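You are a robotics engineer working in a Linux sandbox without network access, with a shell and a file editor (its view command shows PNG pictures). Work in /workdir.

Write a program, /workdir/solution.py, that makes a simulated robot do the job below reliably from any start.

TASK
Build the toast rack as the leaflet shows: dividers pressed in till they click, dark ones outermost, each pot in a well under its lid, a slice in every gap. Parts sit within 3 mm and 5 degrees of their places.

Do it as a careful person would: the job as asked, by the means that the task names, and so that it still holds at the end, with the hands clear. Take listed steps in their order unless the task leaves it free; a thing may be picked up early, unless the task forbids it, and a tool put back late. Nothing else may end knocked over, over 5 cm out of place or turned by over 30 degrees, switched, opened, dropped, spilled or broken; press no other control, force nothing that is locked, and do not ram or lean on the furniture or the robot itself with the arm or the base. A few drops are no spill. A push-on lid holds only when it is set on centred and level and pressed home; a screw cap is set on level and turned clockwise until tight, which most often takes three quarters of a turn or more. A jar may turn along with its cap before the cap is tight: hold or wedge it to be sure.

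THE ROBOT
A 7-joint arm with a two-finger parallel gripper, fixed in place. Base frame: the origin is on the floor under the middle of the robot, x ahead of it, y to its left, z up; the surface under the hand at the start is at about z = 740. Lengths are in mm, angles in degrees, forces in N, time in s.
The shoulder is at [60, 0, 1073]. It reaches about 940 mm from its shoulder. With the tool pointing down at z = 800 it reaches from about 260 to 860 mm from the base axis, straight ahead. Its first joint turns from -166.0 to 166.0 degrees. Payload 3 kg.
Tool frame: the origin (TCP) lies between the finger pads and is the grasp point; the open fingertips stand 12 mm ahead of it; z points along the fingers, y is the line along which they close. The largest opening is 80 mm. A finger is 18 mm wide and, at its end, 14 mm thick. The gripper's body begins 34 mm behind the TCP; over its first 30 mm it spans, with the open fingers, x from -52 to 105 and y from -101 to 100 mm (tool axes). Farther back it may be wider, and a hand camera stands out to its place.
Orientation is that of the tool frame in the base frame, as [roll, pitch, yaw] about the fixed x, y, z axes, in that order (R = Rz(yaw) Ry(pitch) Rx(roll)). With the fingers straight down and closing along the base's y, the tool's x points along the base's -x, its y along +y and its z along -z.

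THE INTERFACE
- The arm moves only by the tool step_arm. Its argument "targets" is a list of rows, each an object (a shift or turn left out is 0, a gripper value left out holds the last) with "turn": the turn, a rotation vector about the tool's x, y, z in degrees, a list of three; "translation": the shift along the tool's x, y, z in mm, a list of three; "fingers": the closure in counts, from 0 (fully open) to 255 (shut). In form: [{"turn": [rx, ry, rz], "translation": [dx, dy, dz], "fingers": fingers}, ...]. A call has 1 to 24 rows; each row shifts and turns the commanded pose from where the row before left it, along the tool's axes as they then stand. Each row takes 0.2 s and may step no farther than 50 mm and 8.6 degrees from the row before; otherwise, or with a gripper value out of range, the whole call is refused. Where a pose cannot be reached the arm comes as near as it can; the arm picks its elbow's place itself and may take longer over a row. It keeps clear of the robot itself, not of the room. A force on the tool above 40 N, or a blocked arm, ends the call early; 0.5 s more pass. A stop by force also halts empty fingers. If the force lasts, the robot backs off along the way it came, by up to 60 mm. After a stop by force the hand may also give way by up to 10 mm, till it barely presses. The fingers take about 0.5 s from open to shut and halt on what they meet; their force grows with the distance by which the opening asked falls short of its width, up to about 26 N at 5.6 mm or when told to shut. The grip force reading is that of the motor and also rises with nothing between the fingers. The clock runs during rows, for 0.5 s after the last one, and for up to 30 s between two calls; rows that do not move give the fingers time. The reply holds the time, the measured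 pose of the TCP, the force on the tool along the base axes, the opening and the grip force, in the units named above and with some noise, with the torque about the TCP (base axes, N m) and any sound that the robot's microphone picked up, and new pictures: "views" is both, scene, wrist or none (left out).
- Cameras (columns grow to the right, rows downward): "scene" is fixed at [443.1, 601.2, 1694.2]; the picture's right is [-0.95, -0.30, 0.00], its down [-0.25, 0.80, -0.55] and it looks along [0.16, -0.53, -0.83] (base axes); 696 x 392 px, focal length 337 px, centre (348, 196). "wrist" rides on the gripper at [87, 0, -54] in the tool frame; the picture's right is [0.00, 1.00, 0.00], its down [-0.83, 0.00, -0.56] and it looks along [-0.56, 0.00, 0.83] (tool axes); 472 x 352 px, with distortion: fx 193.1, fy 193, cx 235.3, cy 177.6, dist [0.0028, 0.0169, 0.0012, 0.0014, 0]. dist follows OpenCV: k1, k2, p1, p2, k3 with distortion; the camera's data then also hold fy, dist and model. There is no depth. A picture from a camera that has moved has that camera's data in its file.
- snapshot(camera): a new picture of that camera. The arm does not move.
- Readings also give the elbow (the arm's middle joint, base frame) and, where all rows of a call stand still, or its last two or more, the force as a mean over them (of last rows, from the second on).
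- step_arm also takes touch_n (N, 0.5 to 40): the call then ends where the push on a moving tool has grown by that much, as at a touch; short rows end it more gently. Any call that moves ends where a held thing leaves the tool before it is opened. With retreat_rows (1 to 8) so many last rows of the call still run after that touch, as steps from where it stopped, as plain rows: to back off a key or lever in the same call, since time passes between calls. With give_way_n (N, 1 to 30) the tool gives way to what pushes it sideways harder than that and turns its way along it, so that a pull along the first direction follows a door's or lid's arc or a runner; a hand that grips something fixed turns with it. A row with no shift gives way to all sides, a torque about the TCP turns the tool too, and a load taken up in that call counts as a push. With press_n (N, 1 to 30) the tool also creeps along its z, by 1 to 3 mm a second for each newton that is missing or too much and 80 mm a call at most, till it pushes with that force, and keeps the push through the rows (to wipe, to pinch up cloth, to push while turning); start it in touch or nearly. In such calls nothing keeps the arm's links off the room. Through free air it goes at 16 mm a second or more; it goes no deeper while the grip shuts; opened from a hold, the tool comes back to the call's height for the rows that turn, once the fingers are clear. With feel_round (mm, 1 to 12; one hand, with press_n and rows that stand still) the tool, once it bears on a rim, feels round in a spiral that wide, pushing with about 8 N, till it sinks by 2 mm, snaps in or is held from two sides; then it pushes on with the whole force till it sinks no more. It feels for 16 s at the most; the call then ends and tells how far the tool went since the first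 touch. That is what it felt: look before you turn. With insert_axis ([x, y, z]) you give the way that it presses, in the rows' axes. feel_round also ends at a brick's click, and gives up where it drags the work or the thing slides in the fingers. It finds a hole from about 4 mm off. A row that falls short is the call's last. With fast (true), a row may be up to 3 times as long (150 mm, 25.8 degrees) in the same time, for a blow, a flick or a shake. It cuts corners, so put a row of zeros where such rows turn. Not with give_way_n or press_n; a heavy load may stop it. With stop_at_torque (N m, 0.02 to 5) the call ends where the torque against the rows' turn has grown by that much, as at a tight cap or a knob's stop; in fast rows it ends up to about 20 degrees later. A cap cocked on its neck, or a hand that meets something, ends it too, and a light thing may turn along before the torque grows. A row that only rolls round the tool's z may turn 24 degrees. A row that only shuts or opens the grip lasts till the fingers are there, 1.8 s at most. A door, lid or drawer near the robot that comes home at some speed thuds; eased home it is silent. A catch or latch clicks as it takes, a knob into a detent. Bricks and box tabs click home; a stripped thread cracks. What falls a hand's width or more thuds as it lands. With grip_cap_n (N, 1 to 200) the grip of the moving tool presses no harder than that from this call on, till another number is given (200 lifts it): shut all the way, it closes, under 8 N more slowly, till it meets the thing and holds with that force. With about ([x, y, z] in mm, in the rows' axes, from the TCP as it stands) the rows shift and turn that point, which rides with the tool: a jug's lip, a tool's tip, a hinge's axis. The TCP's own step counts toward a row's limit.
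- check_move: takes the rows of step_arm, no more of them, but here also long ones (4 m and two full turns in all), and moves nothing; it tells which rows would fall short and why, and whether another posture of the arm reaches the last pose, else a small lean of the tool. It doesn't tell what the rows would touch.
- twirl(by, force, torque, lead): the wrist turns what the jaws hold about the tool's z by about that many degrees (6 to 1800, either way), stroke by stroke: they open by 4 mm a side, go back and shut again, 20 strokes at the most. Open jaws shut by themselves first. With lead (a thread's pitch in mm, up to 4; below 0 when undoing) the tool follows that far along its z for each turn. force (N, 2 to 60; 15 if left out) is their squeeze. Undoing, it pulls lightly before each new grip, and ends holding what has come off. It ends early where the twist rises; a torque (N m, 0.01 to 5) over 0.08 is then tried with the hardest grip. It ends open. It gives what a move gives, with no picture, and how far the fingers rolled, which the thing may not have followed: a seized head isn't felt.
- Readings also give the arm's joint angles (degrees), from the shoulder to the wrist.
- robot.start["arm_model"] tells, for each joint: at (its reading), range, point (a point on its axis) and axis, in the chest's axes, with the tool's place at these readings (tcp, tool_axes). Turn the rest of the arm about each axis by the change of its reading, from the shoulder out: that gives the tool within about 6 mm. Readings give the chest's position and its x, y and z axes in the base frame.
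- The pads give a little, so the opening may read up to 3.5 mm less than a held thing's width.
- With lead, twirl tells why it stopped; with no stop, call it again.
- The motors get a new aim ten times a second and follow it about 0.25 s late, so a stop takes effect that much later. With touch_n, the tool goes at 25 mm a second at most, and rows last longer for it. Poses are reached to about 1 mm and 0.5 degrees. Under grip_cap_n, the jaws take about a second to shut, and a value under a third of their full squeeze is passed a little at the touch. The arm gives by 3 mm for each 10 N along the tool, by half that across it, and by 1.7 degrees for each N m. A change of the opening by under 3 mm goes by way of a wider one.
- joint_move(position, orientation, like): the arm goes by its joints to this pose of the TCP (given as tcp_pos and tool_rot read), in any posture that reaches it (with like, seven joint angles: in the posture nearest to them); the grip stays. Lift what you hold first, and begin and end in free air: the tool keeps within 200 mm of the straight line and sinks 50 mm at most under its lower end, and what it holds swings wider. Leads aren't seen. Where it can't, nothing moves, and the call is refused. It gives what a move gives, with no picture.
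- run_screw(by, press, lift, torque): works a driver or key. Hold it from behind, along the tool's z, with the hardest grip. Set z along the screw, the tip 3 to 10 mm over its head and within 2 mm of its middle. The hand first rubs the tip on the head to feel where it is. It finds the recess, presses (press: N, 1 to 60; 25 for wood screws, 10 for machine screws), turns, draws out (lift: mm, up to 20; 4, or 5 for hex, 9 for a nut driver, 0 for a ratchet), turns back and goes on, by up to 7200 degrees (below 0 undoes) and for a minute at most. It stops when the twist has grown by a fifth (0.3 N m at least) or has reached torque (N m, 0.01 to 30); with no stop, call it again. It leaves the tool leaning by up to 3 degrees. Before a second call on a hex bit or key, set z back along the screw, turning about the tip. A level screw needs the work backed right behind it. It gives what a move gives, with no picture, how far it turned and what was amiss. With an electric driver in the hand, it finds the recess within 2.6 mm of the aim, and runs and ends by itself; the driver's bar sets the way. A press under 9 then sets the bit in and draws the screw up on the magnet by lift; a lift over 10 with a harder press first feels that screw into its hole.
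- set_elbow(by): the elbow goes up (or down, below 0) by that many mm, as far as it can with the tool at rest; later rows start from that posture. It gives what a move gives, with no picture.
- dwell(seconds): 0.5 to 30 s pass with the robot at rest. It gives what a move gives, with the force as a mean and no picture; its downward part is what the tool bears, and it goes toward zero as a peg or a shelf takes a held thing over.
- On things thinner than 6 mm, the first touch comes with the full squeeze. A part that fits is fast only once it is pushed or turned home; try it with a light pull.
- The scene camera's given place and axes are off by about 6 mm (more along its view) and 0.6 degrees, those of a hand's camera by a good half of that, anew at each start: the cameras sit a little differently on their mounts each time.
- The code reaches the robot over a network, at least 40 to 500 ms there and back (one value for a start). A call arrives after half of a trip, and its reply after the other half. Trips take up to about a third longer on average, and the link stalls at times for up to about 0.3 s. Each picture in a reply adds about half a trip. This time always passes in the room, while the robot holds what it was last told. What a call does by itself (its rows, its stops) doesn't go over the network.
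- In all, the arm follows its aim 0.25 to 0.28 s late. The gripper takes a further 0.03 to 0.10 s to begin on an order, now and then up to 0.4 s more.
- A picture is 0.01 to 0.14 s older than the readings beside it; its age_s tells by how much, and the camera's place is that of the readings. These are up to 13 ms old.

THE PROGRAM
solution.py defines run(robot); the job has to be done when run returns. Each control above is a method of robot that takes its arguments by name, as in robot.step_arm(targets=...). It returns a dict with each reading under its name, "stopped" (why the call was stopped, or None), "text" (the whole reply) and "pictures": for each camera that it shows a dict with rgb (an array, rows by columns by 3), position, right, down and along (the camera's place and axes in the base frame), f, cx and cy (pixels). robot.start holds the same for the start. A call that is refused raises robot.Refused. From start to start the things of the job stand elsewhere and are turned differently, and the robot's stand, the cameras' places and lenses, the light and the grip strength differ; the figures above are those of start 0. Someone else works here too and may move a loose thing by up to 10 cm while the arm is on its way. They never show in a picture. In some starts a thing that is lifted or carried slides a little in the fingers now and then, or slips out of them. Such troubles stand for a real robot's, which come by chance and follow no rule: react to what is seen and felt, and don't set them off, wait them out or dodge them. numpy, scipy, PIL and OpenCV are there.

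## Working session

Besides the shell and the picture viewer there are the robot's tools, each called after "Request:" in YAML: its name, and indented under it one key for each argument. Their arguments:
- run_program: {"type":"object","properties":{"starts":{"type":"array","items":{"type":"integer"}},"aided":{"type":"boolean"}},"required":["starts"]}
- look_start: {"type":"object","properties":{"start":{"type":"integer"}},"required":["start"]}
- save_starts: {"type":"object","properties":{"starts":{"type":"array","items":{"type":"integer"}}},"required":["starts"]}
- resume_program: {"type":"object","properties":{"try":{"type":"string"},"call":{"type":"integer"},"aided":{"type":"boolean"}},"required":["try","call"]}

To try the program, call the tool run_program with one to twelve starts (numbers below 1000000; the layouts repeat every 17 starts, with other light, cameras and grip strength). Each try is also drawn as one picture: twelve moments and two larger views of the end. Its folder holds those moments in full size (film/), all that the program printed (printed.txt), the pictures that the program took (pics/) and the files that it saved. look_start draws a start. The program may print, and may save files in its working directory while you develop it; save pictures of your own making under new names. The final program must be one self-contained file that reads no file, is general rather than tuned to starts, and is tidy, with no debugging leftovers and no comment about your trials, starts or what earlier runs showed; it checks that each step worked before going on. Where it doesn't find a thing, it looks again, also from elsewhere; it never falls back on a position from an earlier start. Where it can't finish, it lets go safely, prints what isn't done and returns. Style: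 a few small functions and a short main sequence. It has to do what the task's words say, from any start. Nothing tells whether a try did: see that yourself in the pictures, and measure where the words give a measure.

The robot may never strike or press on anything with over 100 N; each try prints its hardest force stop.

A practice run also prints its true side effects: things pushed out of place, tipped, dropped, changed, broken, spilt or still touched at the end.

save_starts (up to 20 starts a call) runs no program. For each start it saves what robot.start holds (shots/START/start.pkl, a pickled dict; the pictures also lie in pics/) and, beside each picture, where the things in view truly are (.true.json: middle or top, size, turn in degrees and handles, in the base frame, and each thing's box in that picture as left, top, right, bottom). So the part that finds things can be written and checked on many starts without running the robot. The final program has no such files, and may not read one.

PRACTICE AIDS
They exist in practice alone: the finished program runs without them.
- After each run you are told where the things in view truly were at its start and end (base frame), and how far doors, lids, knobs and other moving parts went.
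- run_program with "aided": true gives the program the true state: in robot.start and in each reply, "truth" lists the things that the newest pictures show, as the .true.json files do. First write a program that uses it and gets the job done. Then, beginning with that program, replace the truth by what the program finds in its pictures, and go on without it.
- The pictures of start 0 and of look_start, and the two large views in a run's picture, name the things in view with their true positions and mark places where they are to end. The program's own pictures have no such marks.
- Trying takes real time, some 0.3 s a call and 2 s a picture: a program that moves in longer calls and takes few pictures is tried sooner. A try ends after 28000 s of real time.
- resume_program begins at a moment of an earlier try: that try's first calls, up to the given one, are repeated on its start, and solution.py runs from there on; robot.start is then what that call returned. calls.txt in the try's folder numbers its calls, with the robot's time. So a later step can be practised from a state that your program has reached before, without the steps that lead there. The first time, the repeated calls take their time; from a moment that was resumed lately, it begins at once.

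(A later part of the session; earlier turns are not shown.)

View /workdir/pics/b.png

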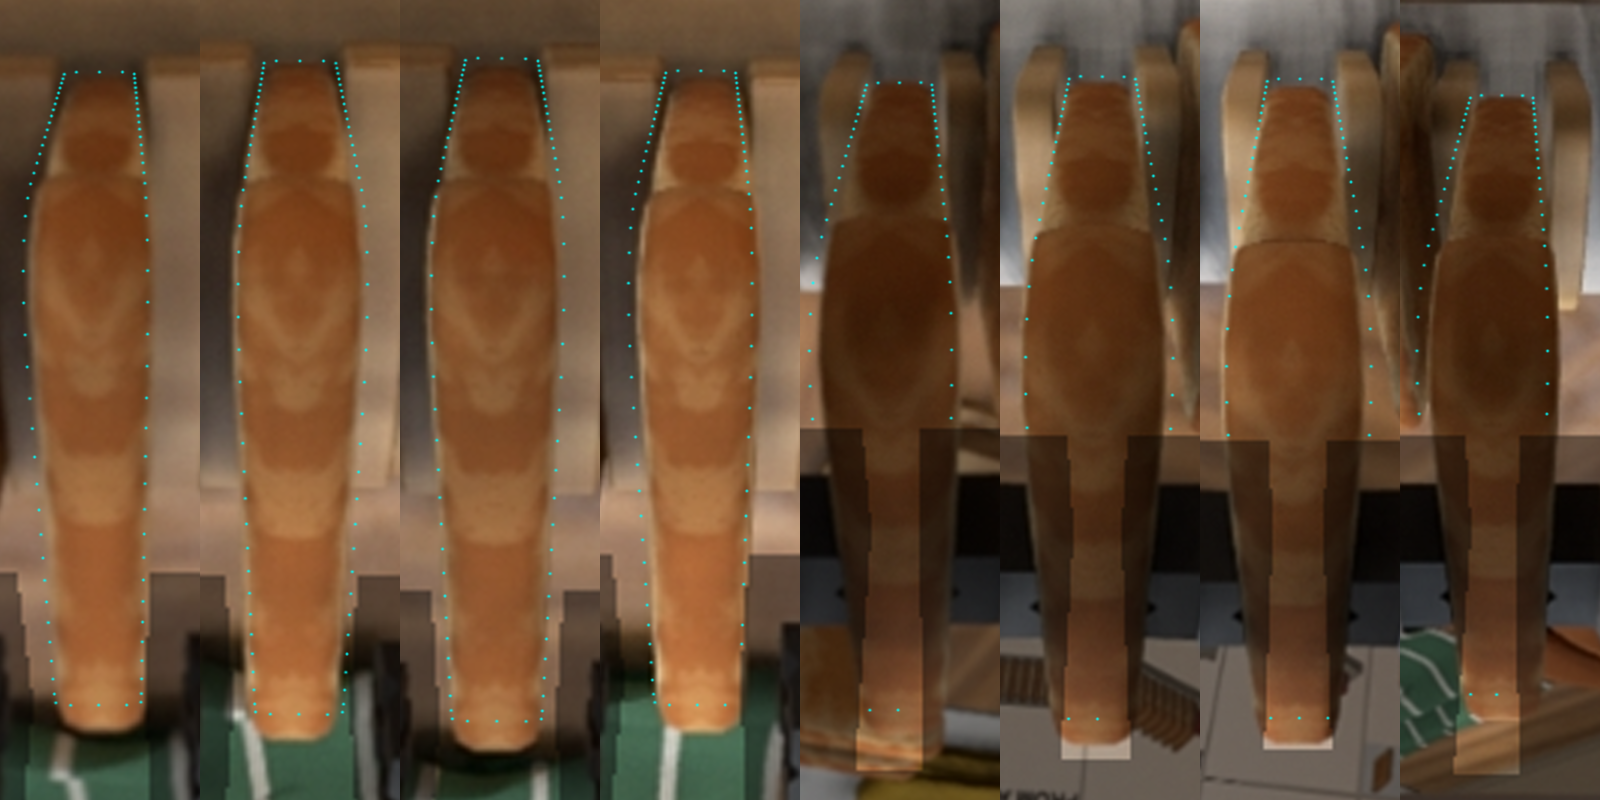

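```bash
cd /workdir/dev; ls; cat p_head.py p_shape.py p_kit.py
```

```text
base0.py
leaf.pkl
lib.py
mounts.pkl
p_arm.py
p_head.py
p_kit.py
p_search.py
p_shape.py
p_view.py
par.sh
t1.py
t2.py
t3.py
t4.py
t5.py
tools.py
whites.pkl
x_aided.py
x_quiet.py
x_trace.py
"""Builds the toast rack: light dividers, dark dividers, pots, lids, toast.

Lengths are in mm and angles in degrees; poses are 4 x 4 matrices in the base frame.
Plates (dividers, slices), their rows and the marble base share one convention:
x runs along a plate, y along the row, z up.
"""
from dataclasses import dataclass, field

import cv2
import numpy as np
from scipy import ndimage
from scipy.spatial import ConvexHull
from scipy.spatial.transform import Rotation

# The kit.
TABLE_Z = 740.0
BASE_SIZE = (120.0, 374.0, 26.0)
PITCH = 36.0
SLOT_SIZE = (50.0, 8.0)
TAB_DEPTH = 12.0
WELL_Y, WELL_DEPTH = 151.0, 14.0
LID_SEAT = 41.0

UP = np.array([0.0, 0.0, 1.0])
RANDOM = np.random.default_rng(0)
FREE = (20, 20, 20, 20, 20, 20)
FLAT = (20, 20, 0, 0, 0, 10)

# The robot.
UPPER_ARM, FOREARM, FOREARM_KINK = 326.6, 392.8, 12.1
WRIST_BEHIND_TCP, WRIST_OFFSET = 207.0, 88.0
CAMERA_IN_TOOL = np.array([87.0, 0.0, -54.0])
SIGHT_IN_TOOL = np.array([-0.45, 0.0, 0.893])


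class Trouble(Exception):
    """A step did not work."""


# ---------------------------------------------------------------- geometry

def shift(x=0.0, y=0.0, z=0.0):
    pose = np.eye(4)
    pose[:3, 3] = x, y, z
    return pose


def turn(x=0.0, y=0.0, z=0.0):
    pose = np.eye(4)
    pose[:3, :3] = cv2.Rodrigues(np.radians([x, y, z]))[0]
    return pose


def turn_of(pose):
    return Rotation.from_matrix(pose[:3, :3]).as_rotvec(degrees=True)


def between(first, second):
    """The second pose in the frame of the first."""
    return np.linalg.solve(first, second)


def carry(pose, points):
    return np.asarray(points, float) @ pose[:3, :3].T + pose[:3, 3]


def moved_to(pose, position):
    return shift(*(position - pose[:3, 3])) @ pose


def bearing(vector):
    return np.degrees(np.arctan2(vector[1], vector[0]))


def wrap(angle, low=-180.0):
    return (angle - low) % 360 + low


def unit(vectors):
    return vectors / (np.linalg.norm(vectors, axis=-1, keepdims=True) + 1e-12)


def hand_down(heading, lean=0.0):
    """Fingers down, camera facing the heading; a positive lean raises the camera."""
    return turn(z=heading) @ turn(y=180 + lean)



# ---------------------------------------------------------------- shapes

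@dataclass
class Shape:
    """Convex solids as (corners, planes), and samples of their edges.

    An edge sample holds a point, the tangent and the normals of the two faces that meet there.
    """
    edges: np.ndarray
    solids: list

    @property
    def points(self):
        return self.edges[:, 0, :3]

    @property
    def skin(self):
        """Enough points to tell whether the shape touches something."""
        points = np.vstack([corners for corners, _ in self.solids] + [self.points])
        return points[np.unique(points // 9, axis=0, return_index=True)[1]]

    @property
    def middle(self):
        corners = np.vstack([corners for corners, _ in self.solids])
        return (corners.min(0) + corners.max(0)) / 2

    def at(self, pose):
        back = np.linalg.inv(pose)
        return Shape(self.edges @ pose.T, [(carry(pose, c), planes @ back) for c, planes in self.solids])


def union(*shapes):
    return Shape(np.concatenate([s.edges for s in shapes]), [solid for s in shapes for solid in s.solids])


def edge_samples(start, end, first_normal, second_normal):
    count = max(1, round(np.linalg.norm(end - start) / 5))
    return [[(*(start + (end - start) * (i + 0.5) / count), 1), (*unit(end - start), 0),
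             (*first_normal, 0), (*second_normal, 0)] for i in range(count)]


def prism(outline, bottom, top):
    """The outline is convex and runs anticlockwise."""
    low, high = (np.insert(np.array(outline, float), 2, z, axis=1) for z in (bottom, top))
    sides = unit(np.cross(low - np.roll(low, 1, axis=0), UP))
    edges, planes = [], [(*UP, -top), (*-UP, bottom)]
    for i, side in enumerate(sides):
        edges += edge_samples(low[i - 1], low[i], side, -UP) + edge_samples(high[i - 1], high[i], side, UP)
        edges += edge_samples(low[i - 1], high[i - 1], sides[i - 1], side)
        planes.append((*side, -side @ low[i]))
    return Shape(np.array(edges), [(np.vstack([low, high]), np.array(planes))])


def mouth(outline, z):
    """The rim of a hole in a level face."""
    rim = np.insert(np.array(outline, float), 2, z, axis=1)
    return Shape(np.array([e for i in range(len(rim)) for e in edge_samples(rim[i - 1], rim[i], UP, UP)]), [])


def unseen(shape):
    return Shape(shape.edges[:0], shape.solids)


def oblong(width, length, x=0.0, y=0.0):
    return [(x + i * width / 2, y + j * length / 2) for i, j in ((-1, -1), (1, -1), (1, 1), (-1, 1))]


def arc(radius, x=0.0, y=0.0, angles=range(0, 360, 12)):
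    return [(x + radius * np.cos(a), y + radius * np.sin(a)) for a in np.radians(angles)]


def plate(width, height, thickness, front_radius, back_radius):
    """An upright plate whose two top corners are rounded."""
    back = arc(back_radius, width / 2 - back_radius, height - back_radius, range(0, 91, 15))
    front = arc(front_radius, front_radius - width / 2, height - front_radius, range(90, 181, 30))
    return prism([(width / 2, 0), *back, *front, (-width / 2, 0)], -thickness / 2, thickness / 2).at(turn(x=90))


def places(count):
    return PITCH * (np.arange(count) - (count - 1) / 2)


def lattice(*axes):
    return np.stack(np.meshgrid(*axes), -1).reshape(-1, len(axes))


BASE = union(prism(oblong(120, 374), -26, 0), *(mouth(oblong(50, 8, y=y), 0) for y in places(7)),
             *(mouth(arc(25.3, y=y), 0) for y in (-WELL_Y, WELL_Y)))
COMB = union(prism(oblong(210, 260, x=-54.5), -24, -14), prism(oblong(90, 256), -14, 0))
BREAD_BOARD = union(prism(oblong(139, 250), -12, 0), *(prism(oblong(117, 17, y=y), 0, 23.5) for y in places(7)))
LEAFLET = prism(oblong(4, 420, x=2), 0, 322).at(turn(y=35))
DIVIDER_SHAPE = union(plate(83, 61.5, 11.5, 14, 29.5), prism(oblong(49, 7.5), -12, 0))
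SLICE_SHAPE = plate(101, 102.5, 15.8, 16, 16)
POT_SHAPE = union(prism(arc(23.8), 0, 48), mouth(arc(20.7), 48))
LID_SHAPE = union(prism(arc(24.8), 7.5, 10.5), prism(arc(8, angles=range(0, 360, 30)), 14.5, 27.5),
                  unseen(prism(arc(19), 0, 7.5)))
```

```bash
cd /workdir/dev; cat p_view.py p_search.py
```

```text
# ---------------------------------------------------------------- pictures

class View:
    """An undistorted picture and its camera, with the fingers masked out."""

    def __init__(self, picture, tool, opening, mount, white):
        picture = {"fy": picture["f"], "dist": [0] * 5, **picture}
        self.lens = np.array([[picture["f"], 0, picture["cx"]], [0, picture["fy"], picture["cy"]], [0, 0, 1]])
        self.pose = np.eye(4)
        self.pose[:3] = np.transpose([picture[key] for key in ("right", "down", "along", "position")])
        self.pose, self.white = self.pose @ mount, np.float32(white)
        rgb = np.float32(picture["rgb"])
        maps = cv2.initUndistortRectifyMap(self.lens, np.array(picture["dist"], float), None, self.lens,
                                           rgb.shape[1::-1], cv2.CV_32FC1)
        self.rgb = np.maximum(cv2.remap(rgb, *maps, cv2.INTER_CUBIC, borderMode=cv2.BORDER_REPLICATE), 0)
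        self.clear = cv2.remap(np.pad(np.ones_like(rgb[6:-20, 4:-4, 0]), ((6, 20), (4, 4))), *maps, cv2.INTER_NEAREST)
        for side in (-1, 1):
            finger = lattice([-13, 13], side * (opening / 2 + np.array([-3, 22])), [15, -34])
            cv2.fillConvexPoly(self.clear, cv2.convexHull(np.int32(self.pixels(carry(tool, finger)))), 0)

    @property
    def eye(self):
        return self.pose[:3, 3]

    def pixels(self, points):
        rays = (points - self.eye) @ (self.pose[:3, :3] @ self.lens.T)
        return rays[..., :2] / np.maximum(rays[..., 2:], 1e-3)

    def across(self, points, tangents):
        """Unit normals of edges in the picture."""
        step = unit(self.pixels(points + tangents) - self.pixels(points))
        return step[..., ::-1] * [-1, 1]


def sample(image, pixels):
    flat = np.float32(pixels).reshape(-1, 1, 2)
    values = [cv2.remap(image, flat[i:i + 30000], None, cv2.INTER_LINEAR) for i in range(0, len(flat), 30000)]
    return np.concatenate(values or [[]]).reshape(pixels.shape[:-1] + image.shape[2:])


def hidden(points, eye, solids):
    """Which points lie behind a solid."""
    result = np.zeros(len(points), bool)
    for _, planes in solids:
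        near, far = (p @ planes[:, :3].T + planes[:, 3] + 0.4 for p in (eye, points))
        crossing = near / (near - far + 1e-9)
        result |= np.where(near > far, crossing, 0).max(1) < np.where(near <= far, crossing, 1).min(1).clip(max=1)
    return result


def facing(edges, eye):
    """Which edge samples show from the eye, or from several, and which of them lie on an outline."""
    first, second = (eye @ edges[:, i, :3].T > (edges[:, i] * edges[:, 0]).sum(1) for i in (2, 3))
    fold = (edges[:, 2] * edges[:, 3]).sum(1)
    return (first != second) | (first & ((fold < 0.7) | (fold > 0.9999))), first != second


def visible_edges(shape, view, solids):
    edges = shape.edges[facing(shape.edges, view.eye)[0]]
    edges = edges[sample(view.clear, view.pixels(edges[:, 0, :3])) > 0.99]
    return edges[~hidden(edges[:, 0, :3], view.eye, shape.solids + solids)]


def match_edges(edges, view, reach):
    """Finds the picture's edge near each sample.

    A row holds the point, the pixels gained per mm that it moves, the pixels missing and a weight.
    """
    points = edges[:, 0, :3]
    pixels, across = view.pixels(points), view.across(points, edges[:, 1, :3])
    steps = np.arange(-reach - 2, reach + 2.1, 0.5)
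    probes = pixels[:, None] + steps[:, None] * across[:, None]
    profile = sample(view.rgb, probes)
    slope = ndimage.gaussian_filter1d(profile, 1.2, axis=1, order=1, mode="nearest")
    strength = np.linalg.norm(slope / (profile.mean(1, keepdims=True) + 15), axis=2) * sample(view.clear, probes)
    left, middle, right = strength[:, 2:-4], strength[:, 3:-3], strength[:, 4:-2]
    merit = (middle > np.maximum(left, right)) * middle / (middle + 0.06) * np.exp(-(steps[3:-3] / reach) ** 2)
    best = np.arange(len(points)), merit.argmax(1)
    miss = (steps[3:-3] + 0.25 * (right - left) / np.maximum(2 * middle - left - right, 1e-6))[best]
    gain = np.transpose([((view.pixels(points + axis) - pixels) * across).sum(1) for axis in np.eye(3)])
    return np.column_stack([points, gain, miss, merit[best]])[merit[best] > 0]


def levers(matches, frame):
    """Pixels gained per mm and per degree that the points move about the frame's axes."""
    points, gain = matches[:, :3], matches[:, 3:6]
    return np.hstack([gain @ frame[:3, :3], np.radians(np.cross(points - frame[:3, 3], gain) @ frame[:3, :3])])


def robust_step(gains, matches, slack, so_far, tolerance):
    """Least squares that discounts outliers and keeps the whole correction within about its slack."""
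    gains, miss, merit = gains * slack, matches[:, 6], matches[:, 7]
    step = np.zeros(len(slack))
    for scale in (3 * tolerance, 1.5 * tolerance, tolerance, tolerance):
        weighted = gains.T * merit / (1 + ((miss - gains @ step) / scale) ** 2) ** 2
        step = np.linalg.solve(weighted @ gains + np.eye(len(slack)), weighted @ miss - so_far / np.maximum(slack, 1e-9))
    return step * slack


def motion(step):
    return shift(*step[:3]) @ turn(*step[3:])


def fit(shape, pose, views, solids, slack, reaches=(8, 5, 3, 2, 2)):
    """Moves the shape, along and about its own axes, onto the edges in the pictures."""
    so_far = np.zeros(6)
    for reach in reaches:
        placed = shape.at(pose)
        matches = np.vstack([match_edges(visible_edges(placed, v, solids), v, reach) for v in views])
        step = robust_step(levers(matches, pose), matches, np.array(slack), so_far, reach / 2)
        pose, so_far = pose @ motion(step), so_far + step
    return pose


def calibrate(shape, pose, views, solids):
    """Finds how the camera sits on its mount from several views of one thing, and corrects the views."""
    mount, so_far, slack = np.eye(4), np.zeros(12), np.array([*FLAT, 3, 3, 3, 0.5, 0.5, 0.5])
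    for reach in (8, 6, 4, 3, 2, 2, 2):
        found = [match_edges(visible_edges(shape.at(pose), v, solids), v, reach) for v in views]
        gains = np.vstack([np.hstack([levers(m, pose), -levers(m, v.pose)]) for m, v in zip(found, views)])
        step = robust_step(gains, np.vstack(found), slack, so_far, reach / 2)
        pose, mount, so_far = pose @ motion(step[:6]), mount @ motion(step[6:]), so_far + step
        for view in views:
            view.pose = view.pose @ motion(step[6:])
    return pose, mount


# ---------------------------------------------------------------- searching

def ramp(values, low, high):
    return np.clip((values - low) / (high - low), 0, 1)


def tint(view, colour):
    """How much each pixel looks like that material, from 0 to 1."""
    red, green, blue = cv2.split((cv2.GaussianBlur(view.rgb, (0, 0), 0.7) + 3) / view.white)
    warm, sunny = np.log(red / green), np.log(green / blue)
    light = ramp(sunny - 1.45 * warm, -0.025, 0.025) * ramp(sunny, 0.12, 0.2) * ramp(sunny, 0.7, 0.5) * ramp(red, 0.3, 0.45)
    dark = ramp(red, 0.56, 0.42) * ramp(sunny - warm, 0.1, 0) * ramp(warm - sunny, 0.4, 0.25)
    return {
        "white": ramp(np.hypot(warm, sunny), 0.25, 0.15) * ramp(red, 0.35, 0.5),
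        "wood": ramp(warm, 0.08, 0.14) * ramp(warm, 0.46, 0.4) * ramp(red, 0.3, 0.4),
        "light": light, "dark": dark, "dividers": np.maximum(light, dark),
        "toast": ramp(red * (warm + sunny), 0.55, 0.75) * ramp(warm - 0.4 * sunny, 0, 0.08),
        "jam": ramp(warm - 1.2 * sunny, 0.15, 0.35),
        "honey": ramp(sunny - 1.8 * warm, 0.05, 0.3) * ramp(warm, 0, 0.1),
    }[colour]


def clue_maps(view, colour, blur):
    """Per pixel: the doubled direction of edges, the slope of the material's tint, and the tint."""
    logs = cv2.GaussianBlur(np.log(view.rgb + 15), (0, 0), 0.8)
    dy, dx = np.gradient(logs, axis=(0, 1))
    grain = np.dstack([(dx * dx - dy * dy).sum(2), (2 * dx * dy).sum(2)]) / ((dx * dx + dy * dy).sum(2) + 0.006)[..., None]
    material = tint(view, colour)
    slope = np.dstack(np.gradient(material)[::-1])
    return cv2.GaussianBlur(np.dstack([grain * (1 + blur / 4), slope * 2.5 * (0.5 + blur)]), (0, 0), blur), material


def skyline(view, solids):
    """Per pixel: how far below the camera things still show, for the fingers and the solids in the way."""
    depth = 1000 * view.clear
    for corners, _ in sorted(solids, key=lambda solid: solid[0][:, 2].max()):
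        outline = view.pixels(corners)
        if np.abs(outline).max() < 5000:
            cv2.fillConvexPoly(depth, cv2.convexHull(np.int32(outline + 0.5)), view.eye[2] - corners[:, 2].max() + 5)
    return cv2.erode(depth * view.clear, np.ones((3, 3)))


def scorer(shape, colour, views, solids, blur):
    """A function that tells for many poses of the shape how well each agrees with the pictures."""
    middle = np.append(shape.middle, 1)
    edges = shape.edges[RANDOM.permutation(len(shape.edges))[:int(700 / blur)]]
    maps = [(*clue_maps(view, colour, blur), skyline(view, solids)) for view in views]

    def scores(poses):
        total, count, expected = np.zeros((3, len(poses)))
        for view, (clues, material, depth) in zip(views, maps):
            shown, outline = facing(edges, np.einsum("kij,ki->kj", poses[:, :3, :3], view.eye - poses[:, :3, 3]))
            expected += shown.sum(1) / len(views)
            points = np.moveaxis(poses[:, :3] @ edges[:, 0].T, 1, 2)[shown]
            pixels = view.pixels(points)
            free = sample(depth, np.round(pixels)) > abs(view.eye[2] - points[:, 2])
            pose, edge = (index[free] for index in np.nonzero(shown))
            points, pixels, axes = points[free], pixels[free], poses[pose, :3, :3]
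            nx, ny = view.across(points, np.einsum("nij,nj->ni", axes, edges[edge, 1, :3])).T
            ox, oy = (view.pixels(points + np.einsum("nij,nj->ni", axes, edges[:, 2:, :3].sum(1)[edge])) - pixels).T
            cos, sin, gx, gy = sample(clues, pixels).T
            inward = -np.sign(nx * ox + ny * oy) * (nx * gx + ny * gy) * outline[pose, edge]
            filled = sample(material, 0.7 * pixels + 0.3 * view.pixels(poses[:, :3] @ middle)[pose]) - 1
            total += np.bincount(pose, cos * (nx * nx - ny * ny) + sin * 2 * nx * ny + inward + 0.5 * filled, len(poses))
            count += np.bincount(pose, minlength=len(poses))
        return total / (count + 0.12 * len(views) * expected)

    return lambda poses: np.concatenate([scores(poses[i:i + 2000]) for i in range(0, len(poses), 2000)])


def jitter(spread, count):
    """Random small motions."""
    steps = RANDOM.normal(size=(count, 6)) * spread
    poses = np.tile(np.eye(4), (count, 1, 1))
    poses[:, :3, :3], poses[:, :3, 3] = Rotation.from_rotvec(steps[:, 3:], degrees=True).as_matrix(), steps[:, :3]
    return poses


def search(shape, colour, guesses, views, solids, slack, doubt=lambda poses: 0):
    """Climbs from the best guesses, from coarse to fine; gives the best score and its pose."""
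    middle, radius = shape.middle, np.linalg.norm(shape.points.std(0))
    for blur, keep, strides in ((4, 80, (10, 7, 5)), (2, 30, (5, 3, 2)), (1, 6, ())):
        scores = scorer(shape, colour, views, solids, blur)
        guesses = guesses[np.argsort(doubt(guesses) - scores(guesses))[:keep]]
        for stride in strides:
            spread = stride * np.repeat([0.7, 40 / radius], 3) * np.sign(slack)
            moves = shift(*middle) @ np.vstack([[np.eye(4)], jitter(spread, 24)]) @ shift(*-middle)
            trials = np.concatenate(guesses[:, None] @ moves)
            best = (scores(trials) - doubt(trials)).reshape(-1, len(moves)).argmax(1)
            guesses = trials[np.arange(len(best)) * len(moves) + best]
    poses = np.array([fit(shape, pose, views, solids, slack, (3, 2, 2)) for pose in guesses])
    marks = scores(poses) - doubt(poses)
    return marks.max(), poses[marks.argmax()]


def plan_view(colour, views, height):
    """The share of that material on a level plane, cell by cell."""
    cells = lattice(*[np.arange(-1200, 1200, 5.0)] * 2, [height]).reshape(480, 480, 3)
    shown = sum(sample(np.dstack([tint(v, colour) * v.clear, v.clear]), v.pixels(cells)) for v in views)
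    return cells, shown[..., 0] / (shown[..., 1] + 0.3)


def table_outline(views):
    cells, share = plan_view("wood", views, TABLE_Z)
    patches, _ = ndimage.label(ndimage.binary_opening(share > 0.6, iterations=4))
    largest = patches == np.bincount(patches.ravel())[1:].argmax() + 1
    return ConvexHull(cells[largest][:, :2]).equations


def inside(outline, points):
    """How far the points lie inside a convex outline."""
    return -(points[..., :2] @ outline[:, :2].T + outline[:, 2]).max(-1)


def likely_spots(colour, views, height, size, count, prior):
    """Random places at that height, drawn where the pictures show a patch of that material and size."""
    cells, share = plan_view(colour, views, height)
    patch = cv2.GaussianBlur(share, (0, 0), size / 20) - cv2.GaussianBlur(share, (0, 0), size / 6)
    weight = ((np.maximum(patch, 0) ** 3 + 1e-4) * prior(cells)).ravel()
    return RANDOM.choice(cells.reshape(-1, 3), count, p=weight / weight.sum())


def spun(spots, attitudes):
    """Poses at the spots, each in one of the attitudes and turned at random about the vertical."""
    poses = jitter([2, 2, 0, 0, 0, 1000], len(spots)) @ RANDOM.choice(attitudes, len(spots))
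    poses[:, :3, 3] += spots
    return poses


def brightest_white(views):
    colours = np.vstack([view.rgb[view.clear > 0][::7] for view in views])
    return np.median(colours[colours[:, 2] >= np.percentile(colours[:, 2], 96)], axis=0)


def relief(solids, margin):
    """A function that gives the height of the tallest thing within the margin of points."""
    cell, corners = 1.5, np.vstack([c[:, :2] for c, _ in solids])
    origin = corners.min(0) - 40
    heights = np.full(np.int32((corners.max(0) + 40 - origin) / cell)[::-1], TABLE_Z, np.float32)
    for corners, planes in solids:
        outline = cv2.convexHull(np.int32(np.round((corners[:, :2] - origin) / cell)))
        x, y, width, length = cv2.boundingRect(outline)
        rows, columns = np.nonzero(cv2.fillConvexPoly(np.zeros((length, width), np.uint8), outline - [x, y], 1))
        roofs = planes[planes[:, 2] > 0.15]
        tops = -((np.transpose([columns + x, rows + y]) * cell + origin) @ roofs[:, :2].T + roofs[:, 3]) / roofs[:, 2]
        heights[rows + y, columns + x] = np.maximum(heights[rows + y, columns + x], tops.min(1))
    brush = cv2.getStructuringElement(cv2.MORPH_ELLIPSE, (2 * round(abs(margin) / cell) + 1,) * 2)
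    heights = (cv2.dilate if margin > 0 else cv2.erode)(heights, brush)

    def height_at(points):
        index = np.int32((points[..., :2] - origin) / cell + 0.5).clip(0, np.subtract(heights.shape[::-1], 1))
        return heights[index[..., 1], index[..., 0]]

    return height_at


def headroom(poses, points, height_at):
    """For each pose, how far its points stay above the relief."""
    gaps = []
    for i in range(0, len(poses), 1000):
        placed = points @ poses[i:i + 1000, :3, :3].transpose(0, 2, 1) + poses[i:i + 1000, None, :3, 3]
        gaps.append((placed[..., 2] - height_at(placed)).min(1))
    return np.concatenate(gaps)


def hollowness(pot_pose, views):
    """Positive where the pictures show an open mouth at the pot's top: darker than the rim round it."""
    evidence = []
    for view in views:
        if unit(view.eye - carry(pot_pose, [0, 0, 48])) @ pot_pose[:3, 2] > 0.3:
            rim, core = (view.pixels(carry(pot_pose, np.insert(arc(r), 2, 47.5, axis=1))) for r in (22.3, 17))
            clear = sample(view.clear, rim) > 0.99
            evidence += list(np.log((sample(view.rgb, rim)[clear, 0] + 5) / (sample(view.rgb, core)[clear, 0] + 5)))
    return np.median(evidence) - 0.2 if evidence else 0.0
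```

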